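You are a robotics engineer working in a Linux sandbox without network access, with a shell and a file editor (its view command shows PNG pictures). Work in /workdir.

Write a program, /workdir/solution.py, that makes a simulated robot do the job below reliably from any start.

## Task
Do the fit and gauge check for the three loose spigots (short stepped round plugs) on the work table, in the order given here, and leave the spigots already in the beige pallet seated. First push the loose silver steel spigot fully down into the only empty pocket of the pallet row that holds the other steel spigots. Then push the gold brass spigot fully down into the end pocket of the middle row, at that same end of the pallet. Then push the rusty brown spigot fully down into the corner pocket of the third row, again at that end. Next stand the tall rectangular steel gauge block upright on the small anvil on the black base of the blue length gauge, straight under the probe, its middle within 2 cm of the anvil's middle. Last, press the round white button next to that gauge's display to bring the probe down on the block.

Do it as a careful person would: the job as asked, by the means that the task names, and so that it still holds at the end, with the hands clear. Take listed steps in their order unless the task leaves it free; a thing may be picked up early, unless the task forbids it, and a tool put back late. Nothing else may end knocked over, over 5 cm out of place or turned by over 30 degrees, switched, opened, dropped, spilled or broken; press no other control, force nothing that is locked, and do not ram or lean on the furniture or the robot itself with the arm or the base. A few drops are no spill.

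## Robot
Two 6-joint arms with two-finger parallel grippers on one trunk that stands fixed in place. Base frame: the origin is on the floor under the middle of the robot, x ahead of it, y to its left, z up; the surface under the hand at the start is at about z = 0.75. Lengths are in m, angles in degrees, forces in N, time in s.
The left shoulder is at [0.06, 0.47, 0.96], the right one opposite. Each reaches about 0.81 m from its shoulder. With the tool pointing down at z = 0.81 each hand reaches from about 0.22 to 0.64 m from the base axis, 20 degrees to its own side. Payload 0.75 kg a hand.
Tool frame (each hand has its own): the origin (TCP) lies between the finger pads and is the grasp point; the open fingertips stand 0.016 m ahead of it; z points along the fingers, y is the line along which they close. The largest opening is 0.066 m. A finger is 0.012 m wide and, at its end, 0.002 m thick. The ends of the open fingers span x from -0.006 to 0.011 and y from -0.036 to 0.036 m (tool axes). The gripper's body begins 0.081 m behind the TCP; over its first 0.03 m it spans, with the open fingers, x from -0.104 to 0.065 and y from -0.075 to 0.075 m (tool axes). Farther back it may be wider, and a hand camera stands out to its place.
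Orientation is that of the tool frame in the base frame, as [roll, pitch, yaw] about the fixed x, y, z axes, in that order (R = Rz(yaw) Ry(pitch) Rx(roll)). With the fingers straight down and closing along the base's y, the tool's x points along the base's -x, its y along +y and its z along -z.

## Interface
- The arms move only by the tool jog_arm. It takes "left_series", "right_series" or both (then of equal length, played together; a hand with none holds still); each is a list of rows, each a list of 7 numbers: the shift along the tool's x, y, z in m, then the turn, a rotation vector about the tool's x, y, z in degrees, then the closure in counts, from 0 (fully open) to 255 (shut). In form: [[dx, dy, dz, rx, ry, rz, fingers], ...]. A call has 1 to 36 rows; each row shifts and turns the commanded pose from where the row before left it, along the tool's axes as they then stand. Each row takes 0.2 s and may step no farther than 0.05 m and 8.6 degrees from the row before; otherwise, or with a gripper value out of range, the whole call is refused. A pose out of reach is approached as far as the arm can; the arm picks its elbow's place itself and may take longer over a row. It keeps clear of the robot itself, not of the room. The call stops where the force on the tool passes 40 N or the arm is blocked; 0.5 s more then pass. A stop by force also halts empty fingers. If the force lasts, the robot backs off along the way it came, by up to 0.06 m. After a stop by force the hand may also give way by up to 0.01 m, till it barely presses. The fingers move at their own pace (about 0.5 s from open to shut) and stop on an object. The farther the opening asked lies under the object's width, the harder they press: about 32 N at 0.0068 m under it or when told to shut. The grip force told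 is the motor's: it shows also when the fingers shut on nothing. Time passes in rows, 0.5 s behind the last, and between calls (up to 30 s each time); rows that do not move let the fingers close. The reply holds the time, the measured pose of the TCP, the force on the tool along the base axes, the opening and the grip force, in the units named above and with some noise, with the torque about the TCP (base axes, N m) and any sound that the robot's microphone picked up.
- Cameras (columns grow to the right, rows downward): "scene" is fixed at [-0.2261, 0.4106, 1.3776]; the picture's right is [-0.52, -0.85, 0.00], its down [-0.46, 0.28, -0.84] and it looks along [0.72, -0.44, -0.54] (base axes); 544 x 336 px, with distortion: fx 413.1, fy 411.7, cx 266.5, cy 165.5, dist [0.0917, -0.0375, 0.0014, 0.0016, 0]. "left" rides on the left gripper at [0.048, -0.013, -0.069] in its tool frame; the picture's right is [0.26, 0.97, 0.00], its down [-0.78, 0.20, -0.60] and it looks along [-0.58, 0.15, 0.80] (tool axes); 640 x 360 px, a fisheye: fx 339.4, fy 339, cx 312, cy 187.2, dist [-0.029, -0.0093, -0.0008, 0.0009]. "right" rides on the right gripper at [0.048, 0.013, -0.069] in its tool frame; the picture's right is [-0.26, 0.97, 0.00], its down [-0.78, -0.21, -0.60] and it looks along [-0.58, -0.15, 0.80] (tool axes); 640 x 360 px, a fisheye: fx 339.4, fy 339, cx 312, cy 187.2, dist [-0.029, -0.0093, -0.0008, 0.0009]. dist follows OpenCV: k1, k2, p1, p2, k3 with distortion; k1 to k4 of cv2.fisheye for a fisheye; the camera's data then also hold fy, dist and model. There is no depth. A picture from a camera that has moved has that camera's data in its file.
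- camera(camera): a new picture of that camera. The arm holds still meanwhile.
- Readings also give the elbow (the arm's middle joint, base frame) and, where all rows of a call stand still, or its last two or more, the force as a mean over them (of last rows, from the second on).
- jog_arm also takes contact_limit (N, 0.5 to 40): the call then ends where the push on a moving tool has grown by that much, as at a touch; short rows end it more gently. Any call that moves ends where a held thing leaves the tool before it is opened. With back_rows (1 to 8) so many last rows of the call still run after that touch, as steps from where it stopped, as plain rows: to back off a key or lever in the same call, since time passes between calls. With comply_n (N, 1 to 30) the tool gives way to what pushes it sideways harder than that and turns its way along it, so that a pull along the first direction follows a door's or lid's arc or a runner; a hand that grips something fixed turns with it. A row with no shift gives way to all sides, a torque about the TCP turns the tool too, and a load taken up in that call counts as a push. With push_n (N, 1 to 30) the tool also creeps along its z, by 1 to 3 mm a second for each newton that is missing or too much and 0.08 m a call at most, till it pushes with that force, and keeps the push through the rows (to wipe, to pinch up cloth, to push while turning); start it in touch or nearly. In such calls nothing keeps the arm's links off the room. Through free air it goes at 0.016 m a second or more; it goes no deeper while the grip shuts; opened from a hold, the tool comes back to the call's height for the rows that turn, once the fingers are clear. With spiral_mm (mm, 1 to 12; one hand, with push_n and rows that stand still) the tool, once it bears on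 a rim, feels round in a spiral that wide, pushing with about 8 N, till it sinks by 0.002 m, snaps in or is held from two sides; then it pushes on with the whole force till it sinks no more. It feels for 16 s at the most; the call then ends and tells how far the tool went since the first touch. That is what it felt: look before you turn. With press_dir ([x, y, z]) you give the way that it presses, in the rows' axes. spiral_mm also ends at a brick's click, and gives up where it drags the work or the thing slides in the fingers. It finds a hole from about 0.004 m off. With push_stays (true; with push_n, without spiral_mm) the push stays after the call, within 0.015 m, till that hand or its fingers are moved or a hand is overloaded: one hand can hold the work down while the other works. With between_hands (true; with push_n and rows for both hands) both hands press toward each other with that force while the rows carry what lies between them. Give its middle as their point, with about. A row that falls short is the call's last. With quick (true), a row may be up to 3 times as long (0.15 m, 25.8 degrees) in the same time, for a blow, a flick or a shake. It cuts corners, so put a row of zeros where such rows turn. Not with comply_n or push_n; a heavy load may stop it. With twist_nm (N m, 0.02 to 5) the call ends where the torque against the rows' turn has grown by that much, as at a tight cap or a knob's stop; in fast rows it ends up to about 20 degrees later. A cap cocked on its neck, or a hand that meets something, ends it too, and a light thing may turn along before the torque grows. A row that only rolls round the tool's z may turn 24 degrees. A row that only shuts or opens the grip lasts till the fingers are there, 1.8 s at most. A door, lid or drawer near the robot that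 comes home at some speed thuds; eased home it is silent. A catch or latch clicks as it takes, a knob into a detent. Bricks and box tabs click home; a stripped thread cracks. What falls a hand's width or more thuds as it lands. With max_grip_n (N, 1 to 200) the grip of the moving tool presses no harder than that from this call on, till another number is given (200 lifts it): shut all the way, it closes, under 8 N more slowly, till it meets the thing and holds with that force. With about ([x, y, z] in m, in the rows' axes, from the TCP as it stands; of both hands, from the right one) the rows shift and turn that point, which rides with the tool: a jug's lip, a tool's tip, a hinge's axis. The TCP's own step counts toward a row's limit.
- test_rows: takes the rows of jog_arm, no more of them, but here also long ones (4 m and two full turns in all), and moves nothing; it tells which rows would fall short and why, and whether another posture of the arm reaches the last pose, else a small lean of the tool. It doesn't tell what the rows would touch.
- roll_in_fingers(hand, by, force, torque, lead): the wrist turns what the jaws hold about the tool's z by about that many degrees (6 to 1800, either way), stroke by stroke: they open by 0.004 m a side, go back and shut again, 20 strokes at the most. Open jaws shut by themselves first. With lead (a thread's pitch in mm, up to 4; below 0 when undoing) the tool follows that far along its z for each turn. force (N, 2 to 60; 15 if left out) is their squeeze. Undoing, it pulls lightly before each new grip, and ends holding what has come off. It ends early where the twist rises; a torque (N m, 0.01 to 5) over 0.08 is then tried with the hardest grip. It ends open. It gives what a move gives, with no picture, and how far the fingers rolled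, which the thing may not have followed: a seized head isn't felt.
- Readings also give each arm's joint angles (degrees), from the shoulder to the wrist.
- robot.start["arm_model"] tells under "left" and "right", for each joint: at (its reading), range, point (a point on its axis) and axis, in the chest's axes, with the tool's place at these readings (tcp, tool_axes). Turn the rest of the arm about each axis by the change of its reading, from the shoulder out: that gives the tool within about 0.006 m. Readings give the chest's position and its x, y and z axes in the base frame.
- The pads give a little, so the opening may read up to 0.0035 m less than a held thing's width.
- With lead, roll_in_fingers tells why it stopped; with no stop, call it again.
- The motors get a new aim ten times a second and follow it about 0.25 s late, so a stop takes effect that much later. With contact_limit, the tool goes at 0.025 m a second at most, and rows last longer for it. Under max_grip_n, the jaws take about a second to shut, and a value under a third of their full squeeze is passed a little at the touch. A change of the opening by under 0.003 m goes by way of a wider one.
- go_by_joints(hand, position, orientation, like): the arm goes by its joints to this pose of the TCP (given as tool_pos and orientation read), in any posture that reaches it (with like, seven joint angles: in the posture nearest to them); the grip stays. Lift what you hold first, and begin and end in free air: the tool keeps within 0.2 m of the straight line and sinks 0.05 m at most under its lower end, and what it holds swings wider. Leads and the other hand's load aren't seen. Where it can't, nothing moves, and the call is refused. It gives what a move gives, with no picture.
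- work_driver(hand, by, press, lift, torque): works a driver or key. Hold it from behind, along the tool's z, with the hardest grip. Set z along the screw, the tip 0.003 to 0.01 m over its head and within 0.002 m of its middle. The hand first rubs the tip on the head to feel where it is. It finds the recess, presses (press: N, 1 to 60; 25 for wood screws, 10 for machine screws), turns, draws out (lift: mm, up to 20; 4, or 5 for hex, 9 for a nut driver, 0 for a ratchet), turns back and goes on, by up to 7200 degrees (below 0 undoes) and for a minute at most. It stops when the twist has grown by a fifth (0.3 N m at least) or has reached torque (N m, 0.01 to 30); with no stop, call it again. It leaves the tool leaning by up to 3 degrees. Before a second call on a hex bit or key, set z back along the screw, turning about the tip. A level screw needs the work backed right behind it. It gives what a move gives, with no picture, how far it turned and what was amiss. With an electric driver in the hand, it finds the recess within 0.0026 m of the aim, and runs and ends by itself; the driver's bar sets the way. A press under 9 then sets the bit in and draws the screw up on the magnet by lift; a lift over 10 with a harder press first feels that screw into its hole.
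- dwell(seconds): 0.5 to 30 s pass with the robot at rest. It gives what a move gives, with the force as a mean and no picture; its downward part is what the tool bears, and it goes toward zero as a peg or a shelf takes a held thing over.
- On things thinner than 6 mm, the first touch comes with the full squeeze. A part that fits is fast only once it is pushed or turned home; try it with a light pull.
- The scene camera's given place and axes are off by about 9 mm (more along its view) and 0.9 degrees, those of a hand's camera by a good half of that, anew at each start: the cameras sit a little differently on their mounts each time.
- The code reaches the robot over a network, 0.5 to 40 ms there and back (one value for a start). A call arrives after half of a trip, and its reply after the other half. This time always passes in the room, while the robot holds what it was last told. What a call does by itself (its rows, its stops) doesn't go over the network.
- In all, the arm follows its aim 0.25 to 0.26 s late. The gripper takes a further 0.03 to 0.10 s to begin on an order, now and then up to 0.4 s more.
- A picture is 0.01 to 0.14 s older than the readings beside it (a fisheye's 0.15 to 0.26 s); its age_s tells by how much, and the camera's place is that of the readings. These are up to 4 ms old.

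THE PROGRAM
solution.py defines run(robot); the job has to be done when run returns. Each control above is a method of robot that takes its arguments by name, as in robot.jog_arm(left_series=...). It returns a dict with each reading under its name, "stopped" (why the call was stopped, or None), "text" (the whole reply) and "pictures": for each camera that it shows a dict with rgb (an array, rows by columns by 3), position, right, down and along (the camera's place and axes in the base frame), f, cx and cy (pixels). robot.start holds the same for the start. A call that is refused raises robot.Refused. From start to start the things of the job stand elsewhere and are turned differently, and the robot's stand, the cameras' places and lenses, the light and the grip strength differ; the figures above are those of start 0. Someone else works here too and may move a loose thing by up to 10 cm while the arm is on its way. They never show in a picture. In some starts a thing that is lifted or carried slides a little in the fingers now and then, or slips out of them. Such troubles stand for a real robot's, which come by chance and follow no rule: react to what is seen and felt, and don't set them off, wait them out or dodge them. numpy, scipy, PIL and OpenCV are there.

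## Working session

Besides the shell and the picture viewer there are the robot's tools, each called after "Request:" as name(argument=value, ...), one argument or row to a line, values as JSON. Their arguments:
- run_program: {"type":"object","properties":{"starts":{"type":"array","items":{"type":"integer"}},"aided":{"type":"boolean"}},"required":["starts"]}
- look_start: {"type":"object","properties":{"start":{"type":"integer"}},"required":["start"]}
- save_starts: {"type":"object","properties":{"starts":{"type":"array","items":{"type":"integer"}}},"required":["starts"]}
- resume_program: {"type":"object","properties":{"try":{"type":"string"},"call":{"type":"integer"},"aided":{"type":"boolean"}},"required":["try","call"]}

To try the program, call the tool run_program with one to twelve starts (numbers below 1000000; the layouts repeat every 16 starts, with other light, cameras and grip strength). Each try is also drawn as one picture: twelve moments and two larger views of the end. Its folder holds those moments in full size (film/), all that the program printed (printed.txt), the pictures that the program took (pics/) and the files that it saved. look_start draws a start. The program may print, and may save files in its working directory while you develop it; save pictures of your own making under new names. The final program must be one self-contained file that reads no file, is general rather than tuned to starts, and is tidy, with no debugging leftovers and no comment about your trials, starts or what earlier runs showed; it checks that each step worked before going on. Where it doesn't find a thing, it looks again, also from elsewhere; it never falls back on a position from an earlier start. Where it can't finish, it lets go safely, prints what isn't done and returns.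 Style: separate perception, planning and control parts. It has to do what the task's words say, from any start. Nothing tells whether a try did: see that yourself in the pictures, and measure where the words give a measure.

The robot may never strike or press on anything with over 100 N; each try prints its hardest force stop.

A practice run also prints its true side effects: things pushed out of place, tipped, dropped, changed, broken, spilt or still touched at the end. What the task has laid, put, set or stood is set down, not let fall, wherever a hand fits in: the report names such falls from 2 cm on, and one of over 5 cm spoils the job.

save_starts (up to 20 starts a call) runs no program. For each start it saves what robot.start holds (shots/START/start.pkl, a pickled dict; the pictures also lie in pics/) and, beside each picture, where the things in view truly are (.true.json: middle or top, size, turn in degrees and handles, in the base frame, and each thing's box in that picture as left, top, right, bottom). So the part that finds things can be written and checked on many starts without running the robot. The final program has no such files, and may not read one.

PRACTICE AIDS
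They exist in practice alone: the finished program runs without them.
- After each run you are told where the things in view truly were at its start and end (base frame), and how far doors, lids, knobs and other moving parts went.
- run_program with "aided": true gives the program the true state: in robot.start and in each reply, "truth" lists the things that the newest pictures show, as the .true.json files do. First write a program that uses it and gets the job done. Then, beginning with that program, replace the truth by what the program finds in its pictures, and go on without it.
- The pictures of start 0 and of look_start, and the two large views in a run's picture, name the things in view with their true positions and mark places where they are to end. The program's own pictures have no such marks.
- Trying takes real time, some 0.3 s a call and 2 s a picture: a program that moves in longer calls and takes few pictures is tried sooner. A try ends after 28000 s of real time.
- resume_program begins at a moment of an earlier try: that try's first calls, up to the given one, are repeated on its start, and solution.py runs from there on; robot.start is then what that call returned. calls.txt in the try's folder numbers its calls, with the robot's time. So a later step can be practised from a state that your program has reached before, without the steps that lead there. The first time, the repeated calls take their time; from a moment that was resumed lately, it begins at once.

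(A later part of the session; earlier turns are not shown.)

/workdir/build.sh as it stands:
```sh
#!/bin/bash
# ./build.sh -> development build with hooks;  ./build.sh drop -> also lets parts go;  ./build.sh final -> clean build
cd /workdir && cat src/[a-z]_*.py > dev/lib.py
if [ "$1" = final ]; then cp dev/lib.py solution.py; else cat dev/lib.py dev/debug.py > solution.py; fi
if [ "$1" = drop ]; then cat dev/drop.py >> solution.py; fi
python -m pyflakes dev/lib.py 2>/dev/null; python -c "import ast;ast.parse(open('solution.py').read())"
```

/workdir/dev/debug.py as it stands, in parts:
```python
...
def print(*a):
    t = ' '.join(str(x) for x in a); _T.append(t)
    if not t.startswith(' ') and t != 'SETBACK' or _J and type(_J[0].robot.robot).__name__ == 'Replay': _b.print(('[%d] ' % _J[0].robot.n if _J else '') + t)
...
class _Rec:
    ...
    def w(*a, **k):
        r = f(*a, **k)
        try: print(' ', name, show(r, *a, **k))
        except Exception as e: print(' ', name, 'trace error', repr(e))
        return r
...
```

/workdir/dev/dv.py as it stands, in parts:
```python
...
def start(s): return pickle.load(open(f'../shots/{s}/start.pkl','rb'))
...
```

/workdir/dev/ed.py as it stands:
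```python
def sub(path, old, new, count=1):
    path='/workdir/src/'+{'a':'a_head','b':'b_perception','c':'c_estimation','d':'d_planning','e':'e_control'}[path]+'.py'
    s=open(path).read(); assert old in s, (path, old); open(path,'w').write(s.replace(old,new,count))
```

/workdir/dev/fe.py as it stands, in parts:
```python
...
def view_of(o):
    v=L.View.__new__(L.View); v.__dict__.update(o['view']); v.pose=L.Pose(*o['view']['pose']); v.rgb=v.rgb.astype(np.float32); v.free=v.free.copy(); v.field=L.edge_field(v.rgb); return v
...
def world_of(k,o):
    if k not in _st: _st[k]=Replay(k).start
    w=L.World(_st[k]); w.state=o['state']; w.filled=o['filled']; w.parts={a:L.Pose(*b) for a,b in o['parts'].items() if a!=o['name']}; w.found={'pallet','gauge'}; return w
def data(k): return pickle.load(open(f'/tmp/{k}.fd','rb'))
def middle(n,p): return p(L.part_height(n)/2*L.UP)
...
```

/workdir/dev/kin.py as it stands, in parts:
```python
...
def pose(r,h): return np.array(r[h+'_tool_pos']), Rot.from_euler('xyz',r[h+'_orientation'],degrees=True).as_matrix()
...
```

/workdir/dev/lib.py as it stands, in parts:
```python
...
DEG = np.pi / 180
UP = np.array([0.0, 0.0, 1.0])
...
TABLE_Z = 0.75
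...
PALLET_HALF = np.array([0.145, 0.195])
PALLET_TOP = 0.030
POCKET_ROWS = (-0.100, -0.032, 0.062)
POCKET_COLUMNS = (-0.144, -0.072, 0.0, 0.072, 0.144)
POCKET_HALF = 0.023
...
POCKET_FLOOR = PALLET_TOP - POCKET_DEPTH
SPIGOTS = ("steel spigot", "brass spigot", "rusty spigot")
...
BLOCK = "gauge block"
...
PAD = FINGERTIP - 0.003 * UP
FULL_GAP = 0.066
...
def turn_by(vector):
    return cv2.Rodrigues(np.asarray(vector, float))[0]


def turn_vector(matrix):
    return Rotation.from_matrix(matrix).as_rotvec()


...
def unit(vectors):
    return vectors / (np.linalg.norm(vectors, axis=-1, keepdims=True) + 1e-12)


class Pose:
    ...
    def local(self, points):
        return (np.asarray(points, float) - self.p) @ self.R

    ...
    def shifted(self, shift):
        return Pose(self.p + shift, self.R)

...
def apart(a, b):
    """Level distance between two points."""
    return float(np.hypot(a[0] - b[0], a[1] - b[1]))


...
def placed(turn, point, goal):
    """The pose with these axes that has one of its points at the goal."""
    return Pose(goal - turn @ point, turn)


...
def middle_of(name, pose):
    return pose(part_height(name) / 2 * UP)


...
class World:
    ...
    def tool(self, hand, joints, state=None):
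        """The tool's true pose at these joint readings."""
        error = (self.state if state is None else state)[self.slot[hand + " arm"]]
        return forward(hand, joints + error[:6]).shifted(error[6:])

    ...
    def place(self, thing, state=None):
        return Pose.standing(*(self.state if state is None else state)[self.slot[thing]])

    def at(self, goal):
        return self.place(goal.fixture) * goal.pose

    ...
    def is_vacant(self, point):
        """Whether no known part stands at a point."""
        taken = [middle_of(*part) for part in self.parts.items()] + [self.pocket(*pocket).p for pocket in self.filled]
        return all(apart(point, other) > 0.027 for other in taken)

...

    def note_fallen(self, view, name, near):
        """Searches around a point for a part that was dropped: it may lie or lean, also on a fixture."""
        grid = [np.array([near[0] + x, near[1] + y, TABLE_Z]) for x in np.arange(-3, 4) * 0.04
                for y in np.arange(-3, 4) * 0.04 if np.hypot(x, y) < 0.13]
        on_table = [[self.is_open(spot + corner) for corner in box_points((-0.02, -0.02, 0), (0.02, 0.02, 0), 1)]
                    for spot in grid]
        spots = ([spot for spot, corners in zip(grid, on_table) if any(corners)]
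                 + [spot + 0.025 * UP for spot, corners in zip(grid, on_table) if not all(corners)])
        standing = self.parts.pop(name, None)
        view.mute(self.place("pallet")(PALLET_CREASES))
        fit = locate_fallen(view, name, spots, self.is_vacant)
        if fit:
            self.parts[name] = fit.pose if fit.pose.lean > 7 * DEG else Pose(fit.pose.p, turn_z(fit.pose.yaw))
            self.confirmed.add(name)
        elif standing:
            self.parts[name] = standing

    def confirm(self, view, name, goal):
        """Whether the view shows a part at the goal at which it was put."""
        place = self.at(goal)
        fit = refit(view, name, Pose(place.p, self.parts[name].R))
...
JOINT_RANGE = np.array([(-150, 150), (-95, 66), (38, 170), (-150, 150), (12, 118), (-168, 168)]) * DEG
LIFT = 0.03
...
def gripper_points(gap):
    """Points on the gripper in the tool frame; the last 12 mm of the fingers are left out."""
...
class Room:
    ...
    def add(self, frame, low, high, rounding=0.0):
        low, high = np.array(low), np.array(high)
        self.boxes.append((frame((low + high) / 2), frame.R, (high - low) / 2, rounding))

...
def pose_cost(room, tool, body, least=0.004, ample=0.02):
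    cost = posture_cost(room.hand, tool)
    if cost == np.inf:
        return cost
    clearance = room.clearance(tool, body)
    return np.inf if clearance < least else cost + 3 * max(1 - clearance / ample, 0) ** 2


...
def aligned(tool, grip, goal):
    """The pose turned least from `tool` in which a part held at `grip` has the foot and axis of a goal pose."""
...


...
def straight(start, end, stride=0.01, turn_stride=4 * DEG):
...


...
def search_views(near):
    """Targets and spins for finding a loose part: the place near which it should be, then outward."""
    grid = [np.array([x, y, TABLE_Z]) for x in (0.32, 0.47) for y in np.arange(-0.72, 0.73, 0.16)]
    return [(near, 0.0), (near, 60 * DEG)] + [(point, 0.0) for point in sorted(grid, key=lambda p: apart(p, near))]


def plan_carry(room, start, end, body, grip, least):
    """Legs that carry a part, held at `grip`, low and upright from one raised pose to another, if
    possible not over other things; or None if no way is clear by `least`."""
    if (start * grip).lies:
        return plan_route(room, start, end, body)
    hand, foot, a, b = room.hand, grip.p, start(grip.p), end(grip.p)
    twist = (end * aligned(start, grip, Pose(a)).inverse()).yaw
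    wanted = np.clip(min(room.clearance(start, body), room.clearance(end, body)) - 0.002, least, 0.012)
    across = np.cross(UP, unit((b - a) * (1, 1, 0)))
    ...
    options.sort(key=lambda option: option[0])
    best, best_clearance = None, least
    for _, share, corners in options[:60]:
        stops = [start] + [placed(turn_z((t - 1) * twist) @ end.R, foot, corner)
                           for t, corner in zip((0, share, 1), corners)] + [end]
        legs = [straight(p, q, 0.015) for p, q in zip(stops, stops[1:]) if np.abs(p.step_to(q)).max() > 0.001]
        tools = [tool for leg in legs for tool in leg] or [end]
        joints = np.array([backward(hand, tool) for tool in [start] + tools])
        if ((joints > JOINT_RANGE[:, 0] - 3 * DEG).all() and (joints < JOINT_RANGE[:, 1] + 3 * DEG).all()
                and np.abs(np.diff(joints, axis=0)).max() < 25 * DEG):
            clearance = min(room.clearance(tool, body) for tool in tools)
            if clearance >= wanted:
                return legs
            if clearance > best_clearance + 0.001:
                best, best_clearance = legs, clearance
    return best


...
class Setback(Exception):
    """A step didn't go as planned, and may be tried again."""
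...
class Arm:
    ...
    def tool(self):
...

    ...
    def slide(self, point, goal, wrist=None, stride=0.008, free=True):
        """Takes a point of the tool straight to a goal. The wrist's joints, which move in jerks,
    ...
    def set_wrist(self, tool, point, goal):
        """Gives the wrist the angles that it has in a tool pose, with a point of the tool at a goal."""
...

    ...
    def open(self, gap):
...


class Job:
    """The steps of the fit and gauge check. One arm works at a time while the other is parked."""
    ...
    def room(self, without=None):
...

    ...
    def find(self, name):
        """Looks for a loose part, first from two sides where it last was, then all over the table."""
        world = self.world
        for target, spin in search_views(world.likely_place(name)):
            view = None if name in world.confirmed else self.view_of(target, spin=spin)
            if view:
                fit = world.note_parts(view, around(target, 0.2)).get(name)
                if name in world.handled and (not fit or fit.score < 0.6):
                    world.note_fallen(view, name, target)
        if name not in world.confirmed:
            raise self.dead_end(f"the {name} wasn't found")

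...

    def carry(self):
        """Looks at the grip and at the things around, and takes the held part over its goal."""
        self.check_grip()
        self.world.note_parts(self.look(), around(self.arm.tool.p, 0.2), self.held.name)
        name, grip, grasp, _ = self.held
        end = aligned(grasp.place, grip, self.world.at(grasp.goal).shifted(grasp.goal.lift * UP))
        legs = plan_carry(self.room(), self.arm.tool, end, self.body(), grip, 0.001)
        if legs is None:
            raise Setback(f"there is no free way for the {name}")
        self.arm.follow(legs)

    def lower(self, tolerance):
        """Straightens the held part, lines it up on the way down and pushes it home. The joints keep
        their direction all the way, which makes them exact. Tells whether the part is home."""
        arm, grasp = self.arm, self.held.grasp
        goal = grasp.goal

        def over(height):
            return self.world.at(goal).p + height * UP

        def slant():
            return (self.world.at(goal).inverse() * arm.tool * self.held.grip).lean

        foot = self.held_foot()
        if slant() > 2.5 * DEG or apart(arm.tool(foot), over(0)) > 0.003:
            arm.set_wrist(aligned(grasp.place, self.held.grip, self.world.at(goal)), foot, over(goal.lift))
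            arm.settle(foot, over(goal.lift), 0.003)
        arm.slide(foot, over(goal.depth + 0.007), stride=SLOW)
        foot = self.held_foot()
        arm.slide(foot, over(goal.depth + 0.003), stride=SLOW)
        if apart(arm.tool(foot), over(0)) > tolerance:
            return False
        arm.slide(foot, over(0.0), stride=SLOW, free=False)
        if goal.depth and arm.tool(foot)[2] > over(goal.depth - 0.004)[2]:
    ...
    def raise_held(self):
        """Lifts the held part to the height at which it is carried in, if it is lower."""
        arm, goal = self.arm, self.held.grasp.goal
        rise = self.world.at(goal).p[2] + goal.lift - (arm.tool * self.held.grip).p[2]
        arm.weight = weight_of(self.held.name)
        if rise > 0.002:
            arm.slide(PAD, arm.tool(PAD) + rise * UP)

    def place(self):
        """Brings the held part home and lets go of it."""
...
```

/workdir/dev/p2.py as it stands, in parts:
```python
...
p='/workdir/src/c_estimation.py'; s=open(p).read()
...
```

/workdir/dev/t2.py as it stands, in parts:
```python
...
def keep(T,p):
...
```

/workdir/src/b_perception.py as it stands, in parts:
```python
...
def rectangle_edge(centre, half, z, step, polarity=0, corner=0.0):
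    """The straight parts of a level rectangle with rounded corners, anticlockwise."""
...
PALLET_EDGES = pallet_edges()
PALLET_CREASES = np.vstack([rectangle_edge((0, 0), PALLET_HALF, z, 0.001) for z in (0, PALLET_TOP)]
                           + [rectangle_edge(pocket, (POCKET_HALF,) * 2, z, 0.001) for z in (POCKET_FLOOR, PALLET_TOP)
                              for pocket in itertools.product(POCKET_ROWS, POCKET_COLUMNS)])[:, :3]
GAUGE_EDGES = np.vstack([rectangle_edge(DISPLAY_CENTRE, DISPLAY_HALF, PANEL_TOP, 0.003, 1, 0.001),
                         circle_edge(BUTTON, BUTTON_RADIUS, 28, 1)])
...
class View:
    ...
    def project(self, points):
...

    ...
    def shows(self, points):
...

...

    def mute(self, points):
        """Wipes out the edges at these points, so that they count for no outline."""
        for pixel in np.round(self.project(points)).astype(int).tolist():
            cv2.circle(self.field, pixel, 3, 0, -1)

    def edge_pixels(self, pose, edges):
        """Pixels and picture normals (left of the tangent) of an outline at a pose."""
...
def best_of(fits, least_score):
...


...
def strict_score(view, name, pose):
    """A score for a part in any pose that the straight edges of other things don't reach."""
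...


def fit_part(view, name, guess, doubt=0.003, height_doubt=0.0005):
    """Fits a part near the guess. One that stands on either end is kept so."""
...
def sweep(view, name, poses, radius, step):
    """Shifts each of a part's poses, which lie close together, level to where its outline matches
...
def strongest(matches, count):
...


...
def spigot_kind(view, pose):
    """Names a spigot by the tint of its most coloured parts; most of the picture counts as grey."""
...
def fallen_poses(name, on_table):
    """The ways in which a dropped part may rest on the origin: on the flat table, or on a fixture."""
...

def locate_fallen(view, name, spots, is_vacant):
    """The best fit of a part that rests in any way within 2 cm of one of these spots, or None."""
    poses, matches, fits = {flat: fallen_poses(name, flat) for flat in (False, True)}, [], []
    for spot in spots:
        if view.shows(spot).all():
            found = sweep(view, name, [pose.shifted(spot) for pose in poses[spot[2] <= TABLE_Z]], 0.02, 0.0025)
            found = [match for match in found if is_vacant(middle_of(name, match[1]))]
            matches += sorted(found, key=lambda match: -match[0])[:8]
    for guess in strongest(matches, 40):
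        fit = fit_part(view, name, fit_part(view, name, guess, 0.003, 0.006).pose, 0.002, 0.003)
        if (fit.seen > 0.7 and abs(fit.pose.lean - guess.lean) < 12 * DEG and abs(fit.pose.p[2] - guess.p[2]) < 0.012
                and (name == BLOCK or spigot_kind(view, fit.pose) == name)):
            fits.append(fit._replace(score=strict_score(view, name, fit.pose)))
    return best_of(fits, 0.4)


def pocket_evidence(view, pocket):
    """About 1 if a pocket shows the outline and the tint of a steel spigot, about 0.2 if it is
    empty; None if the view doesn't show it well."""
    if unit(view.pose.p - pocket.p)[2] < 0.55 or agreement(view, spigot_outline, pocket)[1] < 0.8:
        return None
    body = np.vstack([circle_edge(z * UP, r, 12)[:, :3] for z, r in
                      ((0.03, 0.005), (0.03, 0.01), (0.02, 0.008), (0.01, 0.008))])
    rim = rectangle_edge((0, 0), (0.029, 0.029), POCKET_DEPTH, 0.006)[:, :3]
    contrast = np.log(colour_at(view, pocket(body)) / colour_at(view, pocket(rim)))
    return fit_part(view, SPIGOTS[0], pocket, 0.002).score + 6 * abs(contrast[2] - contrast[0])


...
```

```bash
cd /workdir/dev && python - <<'E'
from ed import sub
import re
sub('b','''PALLET_CREASES = np.vstack([rectangle_edge((0, 0), PALLET_HALF, z, 0.001) for z in (0, PALLET_TOP)]
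                           + [rectangle_edge(pocket, (POCKET_HALF,) * 2, z, 0.001) for z in (POCKET_FLOOR, PALLET_TOP)
                              for pocket in itertools.product(POCKET_ROWS, POCKET_COLUMNS)])[:, :3]
''','')
sub('b','''    def mute(self, points):
        """Wipes out the edges at these points, so that they count for no outline."""
        for pixel in np.round(self.project(points)).astype(int).tolist():
            cv2.circle(self.field, pixel, 3, 0, -1)

''','')
sub('c','''        view.mute(self.place("pallet")(PALLET_CREASES))
''','')
s=open('../src/b_perception.py').read()
a=s.index('def locate_fallen'); b=s.index('def pocket_evidence')
s=s[:a]+'''def support(views, name, pose):
    """The mean strict score of a part in the views that show it; it counts less if they are few."""
    fits = [(view, fit_part(view, name, pose, 0.0015, 0.0015)) for view in views if view.shows(pose.p).all()]
    scores = [strict_score(view, name, fit.pose) for view, fit in fits if fit.seen > 0.7]
    return sum(scores) / (len(scores) + 1)


def locate_fallen(views, name, spots, is_vacant):
    """The pose of a part that rests in any way within 2 cm of one of these spots, or None. It is
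    sought in the last of the views, and the others have to bear it out."""
    view, poses, matches, fits = views[-1], {flat: fallen_poses(name, flat) for flat in (False, True)}, [], []
    for spot in spots:
        if view.shows(spot).all():
            found = sweep(view, name, [pose.shifted(spot) for pose in poses[spot[2] <= TABLE_Z]], 0.02, 0.0025)
            found = [match for match in found if is_vacant(middle_of(name, match[1]))]
            matches += sorted(found, key=lambda match: -match[0])[:8]
    for guess in strongest(matches, 40):
        fit = fit_part(view, name, fit_part(view, name, guess, 0.003, 0.006).pose, 0.002, 0.003)
        if (fit.seen > 0.7 and abs(fit.pose.lean - guess.lean) < 12 * DEG and abs(fit.pose.p[2] - guess.p[2]) < 0.012
                and (name == BLOCK or spigot_kind(view, fit.pose) == name)):
            fits.append(fit._replace(score=support(views, name, fit.pose)))
    return best_of(fits, 0.32)


'''+s[b:]
open('../src/b_perception.py','w').write(s)
sub('b','"""The pose of a part that rests in any way within','"""The fit of a part that rests in any way within')
sub('c','def note_fallen(self, view, name, near):','def note_fallen(self, views, name, near):')
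sub('c','locate_fallen(view, name','locate_fallen(views, name')
sub('c','''            self.parts[name] = standing

''','''            self.parts[name] = standing
            if len(views) < 3:
                self.confirmed.discard(name)

''')
sub('d','''    return [(near, 0.0), (near, 60 * DEG)] + [(point, 0.0) for point in sorted(grid, key=lambda p: apart(p, near))]''',
'''    return ([(near, spin * DEG) for spin in (0, 60, -60)]
            + [(point, 0.0) for point in sorted(grid, key=lambda point: apart(point, near))])''')
sub('e','''first from two sides where it last was, then all over the table."""
        world = self.world
''','''first from three sides where it last was, then all over the table."""
        world, views = self.world, []
''')
sub('e','''            if view:
                fit = world.note_parts''','''            if view:
                views.append(view)
                fit = world.note_parts''')
sub('e','world.note_fallen(view, name, target)','world.note_fallen(views, name, target)')
E
cd .. && ./build.sh && cd dev && cat > fg.py <<'E'
from fe import *
sel={'013_start10':[70,73,87,90,118,131,144,157,171,181],'013_start28':[64,67,73,77,104,94,130],'013_start19':[69,72,85,95,116,129],'011_start8':[139,142,150],'012_start2':[64,67,79,90,105,135],'012_start10':[170,173,177]}
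bo=L.best_of; keep=[]
def b(f,s):
    if s==.32: keep[:]=f
    return bo(f,s)
L.best_of=b
for k in sys.argv[1:]:
    vs=[]
    for o in data(k):
        if o['n'] not in sel[k]: continue
        v=view_of(o); vs=vs[-2:]+[v]; w=world_of(k,o); n=o['name']; c=np.array(o['truth']['centre'])
        d=v.pose.R@L.unit(np.array([0,-.2,1.])); near=v.pose.p+d*(L.TABLE_Z-v.pose.p[2])/d[2]
        if L.apart(near,c)<.16: near=(near+c)/2
        t=time.time(); w.note_fallen(vs,n,near); t=time.time()-t
        ok=lambda f: np.linalg.norm(middle(n,f.pose)-c)<.013 and abs(f.pose.lean/L.DEG-o['truth']['tilt'])<12
        T=max([f for f in keep if ok(f)],key=lambda f:f.score,default=None); F=max([f for f in keep if not ok(f)],key=lambda f:f.score,default=None)
        print(k[4:],o['n'],'T',T and '%.2f'%T.score,'F',F and ('%.2f'%F.score,int(np.linalg.norm(middle(n,F.pose)-c)*1e3),round(F.pose.lean/L.DEG)),end=' | ')
    print()
E
(python fg.py 013_start10 013_start28 > /tmp/a.txt 2>&1 & python fg.py 013_start19 011_start8 012_start2 012_start10 > /tmp/b.txt 2>&1; wait); cat /tmp/a.txt /tmp/b.txt | tr -s ' ' | sed 's/| start[0-9]*/|/g'
```

```text
start10 70 T 0.36 F ('0.30', 88, 90) | 73 T None F ('0.19', 103, 24) | 87 T None F ('0.23', 227, 106) | 90 T 0.28 F ('0.21', 95, 43) | 118 T 0.39 F ('0.26', 86, 96) | 131 T None F ('0.24', 247, 56) | 144 T None F ('0.11', 257, 63) | 157 T None F ('0.21', 166, 27) | 171 T None F ('0.22', 257, 109) | 181 T None F ('0.27', 163, 53) | 
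start28 64 T 0.33 F ('0.27', 8, 92) | 67 T 0.42 F ('0.14', 57, 49) | 73 T 0.32 F ('0.18', 10, 107) | 77 T 0.46 F ('0.33', 10, 106) | 94 T None F ('0.15', 154, 60) | 104 T 0.41 F ('0.36', 9, 101) | 130 T None F ('0.24', 169, 58) | 
start19 69 T 0.24 F ('0.18', 75, 93) | 72 T 0.33 F ('0.23', 95, 32) | 85 T None F ('0.13', 202, 64) | 95 T None F ('0.17', 244, 47) | 116 T None F ('0.20', 265, 76) | 129 T None F ('0.20', 105, 28) | 
start8 139 T 0.33 F ('0.19', 21, 94) | 142 T 0.42 F ('0.19', 108, 88) | 150 T 0.45 F ('0.19', 108, 88) | 
start2 64 T 0.34 F ('0.30', 115, 87) | 67 T 0.40 F ('0.18', 130, 59) | 79 T 0.37 F ('0.18', 17, 109) | 90 T 0.39 F ('0.31', 15, 113) | 105 T 0.38 F ('0.22', 138, 55) | 135 T 0.36 F ('0.18', 120, 61) | 
start10 170 T 0.32 F ('0.14', 9, 180) | 173 T 0.43 F ('0.21', 17, 102) | 177 T 0.49 F ('0.16', 2, 180) | 
```

```bash
cd /workdir/dev && python - <<'E'
from ed import sub
sub('d','''def plan_carry(room, start''','''def plan_placing(room, tool, grip, goal, body):
    """A pose near `tool` in which a part held at `grip` has its foot at a goal pose, and is as
    straight as the arm's reach and the room allow."""
    turn = turn_vector(aligned(tool, grip, goal).R @ tool.R.T)
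    tools = [placed(turn_by(share * turn) @ tool.R, grip.p, goal.p) for share in np.linspace(1, 0, 6)]
    costs = [pose_cost(room, tool, body, 0.001) for tool in tools]
    return next(tool for tool, cost in zip(tools, costs) if cost <= min(costs) + 1)


def plan_carry(room, start''')
sub('d','''        if ((joints > JOINT_RANGE[:, 0] - 3 * DEG).all() and (joints < JOINT_RANGE[:, 1] + 3 * DEG).all()
                and np.abs(np.diff(joints, axis=0)).max() < 25 * DEG):
''','''        excess = np.maximum(joints - JOINT_RANGE[:, 1], JOINT_RANGE[:, 0] - joints).clip(0)
        if (excess < excess[0] + 3 * DEG).all() and np.abs(np.diff(joints, axis=0)).max() < 25 * DEG:
''')
sub('e','''    def carry(self):''','''    def placing(self):
        """The tool's pose in which the held part rests at its goal."""
        _, grip, grasp, _ = self.held
        return plan_placing(self.room(), grasp.place, grip, self.world.at(grasp.goal), gripper_points(self.arm.gap))

    def carry(self):''')
sub('e','''        end = aligned(grasp.place, grip, self.world.at(grasp.goal).shifted(grasp.goal.lift * UP))
''','''        end = self.placing().shifted(grasp.goal.lift * UP)
''')
sub('e','''        arm, grasp = self.arm, self.held.grasp
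        goal = grasp.goal
''','''        arm, goal = self.arm, self.held.grasp.goal
''')
sub('e','arm.set_wrist(aligned(grasp.place, self.held.grip, self.world.at(goal)), foot','arm.set_wrist(self.placing(), foot')
E
cat > drop.py <<'E'


# ---- development: lets one spigot and the block go once, where they topple
_dropped = set()
_carry = Job.carry
def _carry2(self):
    name, arm, grip = self.held.name, self.arm, self.held.grip
    rng = np.random.default_rng(int(abs(self.robot.start['pictures']['scene']['position'][0]) * 1e6))
    victim = SPIGOTS[rng.integers(3)]
    if name in _dropped or self.held.grasp.goal.lift == LIFT or name not in (victim, BLOCK):
        return _carry(self)
    _dropped.add(name)
    follow = arm.follow
    def cut(legs):
        tools = [t for a, b in zip([arm.tool] + sum(legs, []), sum(legs, [])) for t in straight(a, b, 0.002)]
        if name == BLOCK:
            out = np.array([-0.125 - self.world.place('gauge').local(t(grip.p))[0] for t in tools]); want = rng.uniform(0.0, 0.014)
        else:
            out = np.array([(np.abs(self.world.place('pallet').local(t(grip.p))[:2]) - PALLET_HALF).max() for t in tools]); want = rng.uniform(0.001, 0.014)
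        k = max(1, int(np.argmax(out <= want)))
        follow([tools[k % 7:k + 1:7]])
        print('DROP', name, '%.0f mm before the edge' % (out[k] * 1e3))
        arm.open(FULL_GAP); arm.slide(PAD, arm.tool(PAD) + 0.03 * UP - 0.02 * arm.tool.R[:, 2]); arm.open(0)
        raise Setback('dropped for the test')
    arm.follow = cut
    try: _carry(self)
    finally: del arm.follow
Job.carry = _carry2
E
cd .. && ./build.sh drop
```

```text
(no output)
```

Request:
run_program(
  starts=[18,26,30,24],
  aided=true,
)

```text
start 18: the program ran to its end; ended at 840 s after 355 calls; force stops 0; side effects: none; picture: runs/014_start18/film.png
truly, at the start (base frame, m): steel spigot middle [0.394, -0.167, 0.765], turned -29.0 degrees; fifth front pallet pocket top [0.335, 0.011, 0.767], turned -90.0 degrees; brass spigot middle [0.301, -0.179, 0.765], turned -46.0 degrees; fifth middle pallet pocket top [0.403, 0.011, 0.767], turned -90.0 degrees; rusty spigot middle [0.31, -0.273, 0.765], turned 32.0 degrees; fifth back pallet pocket top [0.497, 0.011, 0.767], turned -90.0 degrees; gauge block middle [0.481, -0.164, 0.775], turned -112.0 degrees; gauge anvil top [0.7, -0.235, 0.785], turned -90.0 degrees; white measure button middle [0.606, -0.27, 0.776], slid to -0.0 (shut 0.0, open 0.004); steel spigot middle [0.335, 0.083, 0.783], turned -90.0 degrees; steel spigot middle [0.335, 0.155, 0.783], turned -90.0 degrees; parts pallet middle [0.435, 0.155, 0.765], turned -90.0 degrees; steel spigot middle [0.335, 0.227, 0.783], turned -90.0 degrees; steel spigot middle [0.335, 0.299, 0.783], turned -90.0 degrees; second table drawer middle [0.42, 0.123, 0.63], slid to 0.0 (shut 0.0, open 0.34); aluminium bearing housing middle [0.66, 0.265, 0.775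], turned -72.0 degrees
truly, at the end (base frame, m): steel spigot middle [0.338, 0.013, 0.783], turned -19.0 degrees; fifth front pallet pocket top [0.335, 0.011, 0.767], turned -90.0 degrees; brass spigot middle [0.404, 0.013, 0.783], turned -62.0 degrees; fifth middle pallet pocket top [0.403, 0.011, 0.767], turned -90.0 degrees; rusty spigot middle [0.5, 0.014, 0.783], turned 49.0 degrees; fifth back pallet pocket top [0.497, 0.011, 0.767], turned -90.0 degrees; gauge block middle [0.699, -0.235, 0.81], turned -90.0 degrees; gauge anvil top [0.7, -0.235, 0.785], turned -90.0 degrees; white measure button middle [0.606, -0.27, 0.776], slid to -0.0 (shut 0.0, open 0.004); steel spigot middle [0.335, 0.299, 0.783], turned -90.0 degrees; steel spigot middle [0.335, 0.227, 0.783], turned -90.0 degrees
truly, parts that move: white measure button slides from 0 (shut) to 4 (open) mm: -0 at the start, -0 to 3.5 on the way, -0 at the end; second table drawer slides from 0 (shut) to 340 (open) mm: 0 at the start, 0 to 0 on the way, 0 at the end; gauge probe slides from 0 (shut) to 110 (open) mm: 0 at the start, 0 to 42.1 on the way, 0 at the end; green wheel button slides from 0 (shut) to 4 (open) mm: -0 at the start, -0 to -0 on the way, -0 at the end; third table drawer slides from 0 (shut) to 340 (open) mm: 0 at the start, 0 to 0 on the way, 0 at the end; red stop button slides from 0 (shut) to 4 (open) mm: -0 at the start, -0 to -0 on the way, -0 at the end; blue cycle button slides from 0 (shut) to 4 (open) mm: -0 at the start, -0 to -0 on the way, -0 at the end; yellow reset button slides from 0 (shut) to 4 (open) mm: -0 at the start, -0 to -0 on the way, -0 at the end
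[107] DROP rusty spigot 10 mm before the edge
[110] Setback: dropped for the test.
[225] DROP gauge block 9 mm before the edge
[228] Setback: dropped for the test.
[268] Setback: the gauge block has moved.
[310] Setback: the right arm stopped (stopped in row 17 (right hand): the held thing left the tool; the commanded pose is now the measured one).
[354] The job is done.
[355] calls 355 cpu 162 wall 1364

start 26: the program ran to its end; ended at 630 s after 284 calls; force stops 0; side effects: none; picture: runs/014_start26/film.png
truly, at the start (base frame, m): steel spigot middle [0.37, -0.259, 0.765], turned -48.0 degrees; fifth front pallet pocket top [0.285, -0.114, 0.767], turned -90.0 degrees; brass spigot middle [0.276, -0.275, 0.765], turned 179.0 degrees; fifth middle pallet pocket top [0.353, -0.114, 0.767], turned -90.0 degrees; rusty spigot middle [0.283, -0.382, 0.765], turned 45.0 degrees; fifth back pallet pocket top [0.447, -0.114, 0.767], turned -90.0 degrees; gauge block middle [0.46, -0.249, 0.775], turned -16.0 degrees; gauge anvil top [0.65, -0.285, 0.785], turned -90.0 degrees; white measure button middle [0.556, -0.32, 0.776], slid to -0.0 (shut 0.0, open 0.004); gauge probe middle [0.65, -0.285, 0.975], slid to 0.0 (shut 0.0, open 0.11); green wheel button middle [0.565, -0.445, 0.814], slid to -0.0 (shut 0.0, open 0.004); red stop button middle [0.565, -0.5, 0.814], slid to -0.0 (shut 0.0, open 0.004); blue cycle button middle [0.565, -0.555, 0.814], slid to -0.0 (shut 0.0, open 0.004); steel spigot middle [0.285, 0.174, 0.783], turned -90.0 degrees; first table drawer middle [0.37, 0.516, 0.63], slid to 0.0 (shut 0.0, open 0.34); yellow reset button middle [0.624, -0.555, 0.814], slid to -0.0 (shut 0.0, open 0.004)
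truly, at the end (base frame, m): steel spigot middle [0.285, -0.112, 0.783], turned 125.0 degrees; fifth front pallet pocket top [0.285, -0.114, 0.767], turned -90.0 degrees; brass spigot middle [0.355, -0.113, 0.783], turned 173.0 degrees; fifth middle pallet pocket top [0.353, -0.114, 0.767], turned -90.0 degrees; rusty spigot middle [0.45, -0.112, 0.783], turned 38.0 degrees; fifth back pallet pocket top [0.447, -0.114, 0.767], turned -90.0 degrees; gauge block middle [0.647, -0.286, 0.81], turned -13.0 degrees; gauge anvil top [0.65, -0.285, 0.785], turned -90.0 degrees; white measure button middle [0.556, -0.32, 0.776], slid to -0.0 (shut 0.0, open 0.004); green wheel button middle [0.565, -0.445, 0.814], slid to -0.0 (shut 0.0, open 0.004); red stop button middle [0.565, -0.5, 0.814], slid to -0.0 (shut 0.0, open 0.004); blue cycle button middle [0.565, -0.555, 0.814], slid to -0.0 (shut 0.0, open 0.004); steel spigot middle [0.285, 0.174, 0.783], turned -90.0 degrees; hatch switch middle [0.565, -0.625, 0.822], turned to 0.0 degrees (shut 0.0, open 90.0)
truly, parts that move: white measure button slides from 0 (shut) to 4 (open) mm: -0 at the start, -0 to 3.4 on the way, -0 at the end; gauge probe slides from 0 (shut) to 110 (open) mm: 0 at the start, 0 to 39.2 on the way, 0 at the end; green wheel button slides from 0 (shut) to 4 (open) mm: -0 at the start, -0 to -0 on the way, -0 at the end; red stop button slides from 0 (shut) to 4 (open) mm: -0 at the start, -0 to -0 on the way, -0 at the end; blue cycle button slides from 0 (shut) to 4 (open) mm: -0 at the start, -0 to -0 on the way, -0 at the end; first table drawer slides from 0 (shut) to 340 (open) mm: 0 at the start, 0 to 0 on the way, 0 at the end; yellow reset button slides from 0 (shut) to 4 (open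) mm: -0 at the start, -0 to -0 on the way, -0 at the end; hatch switch turns from 0 (shut) to 90 (open) degrees: 0 at the start, 0 to 0 on the way, 0 at the end
[50] DROP steel spigot 1 mm before the edge
[53] Setback: dropped for the test.
[184] Setback: the right arm stopped (stopped in row 7 (right hand): the held thing left the tool; the commanded pose is now the measured one).
[235] DROP gauge block -0 mm before the edge
[238] Setback: dropped for the test.
[283] The job is done.
[284] calls 284 cpu 132 wall 1080

start 30: the program ran to its end; ended at 1188 s after 609 calls; force stops 8, the hardest at 40 N; side effects: none; picture: runs/014_start30/film.png
truly, at the start (base frame, m): steel spigot middle [0.395, -0.271, 0.765], turned 1.0 degrees; fifth front pallet pocket top [0.424, -0.05, 0.767], turned -135.0 degrees; brass spigot middle [0.326, -0.134, 0.765], turned 94.0 degrees; fifth middle pallet pocket top [0.472, -0.098, 0.767], turned -135.0 degrees; rusty spigot middle [0.303, -0.215, 0.765], turned -95.0 degrees; fifth back pallet pocket top [0.538, -0.165, 0.767], turned -135.0 degrees; gauge block middle [0.31, -0.308, 0.775], turned 95.0 degrees; gauge anvil top [0.435, -0.555, 0.785], turned -135.0 degrees; white measure button middle [0.344, -0.513, 0.776], slid to -0.0 (shut 0.0, open 0.004); steel spigot middle [0.474, 0.001, 0.783], turned -135.0 degrees; steel spigot middle [0.525, 0.052, 0.783], turned -135.0 degrees; green wheel button middle [0.262, -0.608, 0.814], slid to -0.0 (shut 0.0, open 0.004); red stop button middle [0.223, -0.647, 0.814], slid to -0.0 (shut 0.0, open 0.004); steel spigot middle [0.576, 0.103, 0.783], turned -135.0 degrees; parts pallet middle [0.596, -0.019, 0.765], turned -135.0 degrees;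 blue cycle button middle [0.184, -0.686, 0.814], slid to -0.0 (shut 0.0, open 0.004)
truly, at the end (base frame, m): steel spigot middle [0.425, -0.048, 0.783], turned 0.0 degrees; fifth front pallet pocket top [0.423, -0.05, 0.767], turned -135.0 degrees; brass spigot middle [0.474, -0.097, 0.783], turned 97.0 degrees; fifth middle pallet pocket top [0.471, -0.098, 0.767], turned -135.0 degrees; rusty spigot middle [0.538, -0.163, 0.783], turned -82.0 degrees; fifth back pallet pocket top [0.538, -0.165, 0.767], turned -135.0 degrees; gauge block middle [0.332, -0.401, 0.775], turned 130.0 degrees; gauge anvil top [0.435, -0.555, 0.785], turned -135.0 degrees; white measure button middle [0.344, -0.513, 0.776], slid to -0.0 (shut 0.0, open 0.004); gauge probe middle [0.435, -0.555, 0.975], slid to 0.0 (shut 0.0, open 0.11); green wheel button middle [0.262, -0.608, 0.814], slid to -0.0 (shut 0.0, open 0.004); red stop button middle [0.223, -0.647, 0.814], slid to -0.0 (shut 0.0, open 0.004); blue cycle button middle [0.184, -0.686, 0.814], slid to -0.0 (shut 0.0, open 0.004); yellow reset button middle [0.226, -0.728, 0.814], slid to -0.0 (shut 0.0, open 0.004); hatch switch middle [0.134, -0.735, 0.822], turned to 0.0 degrees (shut 0.0, open 90.0); main switch middle [0.203, -0.804, 0.821], turned to 90.0 degrees (shut 0.0, open 90.0)
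truly, parts that move: white measure button slides from 0 (shut) to 4 (open) mm: -0 at the start, -0 to -0 on the way, -0 at the end; green wheel button slides from 0 (shut) to 4 (open) mm: -0 at the start, -0 to -0 on the way, -0 at the end; red stop button slides from 0 (shut) to 4 (open) mm: -0 at the start, -0 to -0 on the way, -0 at the end; blue cycle button slides from 0 (shut) to 4 (open) mm: -0 at the start, -0 to -0 on the way, -0 at the end; yellow reset button slides from 0 (shut) to 4 (open) mm: -0 at the start, -0 to -0 on the way, -0 at the end; hatch switch turns from 0 (shut) to 90 (open) degrees: 0 at the start, 0 to 0 on the way, 0 at the end; main switch turns from 0 (shut) to 90 (open) degrees: 90 at the start, 90 to 90 on the way, 90 at the end; second table drawer slides from 0 (shut) to 340 (open) mm: 0 at the start, 0 to 0 on the way, 0 at the end
[98] DROP rusty spigot 3 mm before the edge
[101] Setback: dropped for the test.
[207] DROP gauge block 2 mm before the edge
[210] Setback: dropped for the test.
[273] Setback: the right arm stopped (stopped in row 4 (right hand): the force on the tool passed its limit at 40 N (the readings are from after the stop); the commanded pose is now the measured one).
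[280] Setback: the right arm stopped (stopped in row 14 (right hand): the force on the tool passed its limit at 40 N (the readings are from after the stop); the commanded pose is now the measured one).
[321] Setback: the right arm stopped (stopped in row 5 (right hand): the force on the tool passed its limit at 40 N (the readings are from after the stop); the commanded pose is now the measured one).
[341] Setback: the right arm stopped (stopped in row 3 (right hand): the force on the tool passed its limit at 40 N (the readings are from after the stop); the commanded pose is now the measured one).
[343] Setback: there is no free way for the gauge block.
[381] Setback: the right arm stopped (stopped in row 5 (right hand): the force on the tool passed its limit at 40 N (the readings are from after the stop); the commanded pose is now the measured one).
[414] Setback: the right arm stopped (stopped in row 7 (right hand): the force on the tool passed its limit at 40 N (the readings are from after the stop); the commanded pose is now the measured one).
[416] Setback: there is no free way for the gauge block.
[488] Setback: the right arm stopped (stopped in row 21 (right hand): the force on the tool passed its limit at 40 N (the readings are from after the stop); the commanded pose is now the measured one).
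[492] Setback: the right arm stopped (stopped in row 14 (right hand): the force on the tool passed its limit at 40 N (the readings are from after the stop); the commanded pose is now the measured one).
[537] Setback: the gauge block doesn't go home.
[538] Giving up: there were too many setbacks. Not done: stand the gauge block on the anvil, press the gauge's button.
[609] calls 609 cpu 187 wall 2102

start 24: the program ran to its end; ended at 808 s after 347 calls; force stops 0; side effects: none; picture: runs/014_start24/film.png
truly, at the start (base frame, m): steel spigot middle [0.418, -0.129, 0.765], turned -130.0 degrees; fifth front pallet pocket top [0.332, -0.01, 0.767], turned -90.0 degrees; brass spigot middle [0.333, -0.099, 0.765], turned -83.0 degrees; fifth middle pallet pocket top [0.4, -0.011, 0.767], turned -90.0 degrees; rusty spigot middle [0.328, -0.206, 0.765], turned 161.0 degrees; fifth back pallet pocket top [0.494, -0.012, 0.767], turned -90.0 degrees; gauge block middle [0.449, -0.206, 0.775], turned -37.0 degrees; gauge anvil top [0.7, -0.135, 0.785], turned -90.0 degrees; white measure button middle [0.606, -0.17, 0.776], slid to -0.0 (shut 0.0, open 0.004); steel spigot middle [0.333, 0.061, 0.783], turned -90.0 degrees; steel spigot middle [0.334, 0.133, 0.783], turned -90.0 degrees; parts pallet middle [0.433, 0.133, 0.765], turned -90.0 degrees; steel spigot middle [0.334, 0.205, 0.783], turned -90.0 degrees; steel spigot middle [0.335, 0.276, 0.783], turned -90.0 degrees; gauge probe middle [0.7, -0.135, 0.975], slid to 0.0 (shut 0.0, open 0.11); second table drawer middle [0.42, 0.223, 0.63], slid to 0.0 (shut 0.0, open 0.34)
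truly, at the end (base frame, m): steel spigot middle [0.332, -0.011, 0.783], turned -134.0 degrees; fifth front pallet pocket top [0.332, -0.01, 0.767], turned -90.0 degrees; brass spigot middle [0.401, -0.009, 0.783], turned -91.0 degrees; fifth middle pallet pocket top [0.4, -0.011, 0.767], turned -90.0 degrees; rusty spigot middle [0.496, -0.009, 0.783], turned -90.0 degrees; fifth back pallet pocket top [0.494, -0.012, 0.767], turned -90.0 degrees; gauge block middle [0.697, -0.132, 0.81], turned 16.0 degrees; gauge anvil top [0.7, -0.135, 0.785], turned -90.0 degrees; white measure button middle [0.606, -0.17, 0.776], slid to -0.0 (shut 0.0, open 0.004); steel spigot middle [0.335, 0.276, 0.783], turned -90.0 degrees; steel spigot middle [0.334, 0.205, 0.783], turned -90.0 degrees; hatch switch middle [0.615, -0.475, 0.822], turned to 0.0 degrees (shut 0.0, open 90.0)
truly, parts that move: white measure button slides from 0 (shut) to 4 (open) mm: -0 at the start, -0 to 4 on the way, -0 at the end; gauge probe slides from 0 (shut) to 110 (open) mm: 0 at the start, 0 to 47.4 on the way, 0 at the end; second table drawer slides from 0 (shut) to 340 (open) mm: 0 at the start, 0 to 0 on the way, 0 at the end; green wheel button slides from 0 (shut) to 4 (open) mm: -0 at the start, -0 to -0 on the way, -0 at the end; hatch switch turns from 0 (shut) to 90 (open) degrees: 0 at the start, 0 to 0 on the way, 0 at the end; third table drawer slides from 0 (shut) to 340 (open) mm: 0 at the start, 0 to 0 on the way, 0 at the end; red stop button slides from 0 (shut) to 4 (open) mm: -0 at the start, -0 to -0 on the way, -0 at the end; blue cycle button slides from 0 (shut) to 4 (open) mm: -0 at the start, -0 to -0 on the way, -0 at the end
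[101] DROP rusty spigot 1 mm before the edge
[104] Setback: dropped for the test.
[186] Setback: the right arm stopped (stopped in row 14 (right hand): the held thing left the tool; the commanded pose is now the measured one).
[223] Setback: the gauge block has moved.
[238] DROP gauge block -0 mm before the edge
[241] Setback: dropped for the test.
[346] The job is done.
[347] calls 347 cpu 145 wall 1319
```

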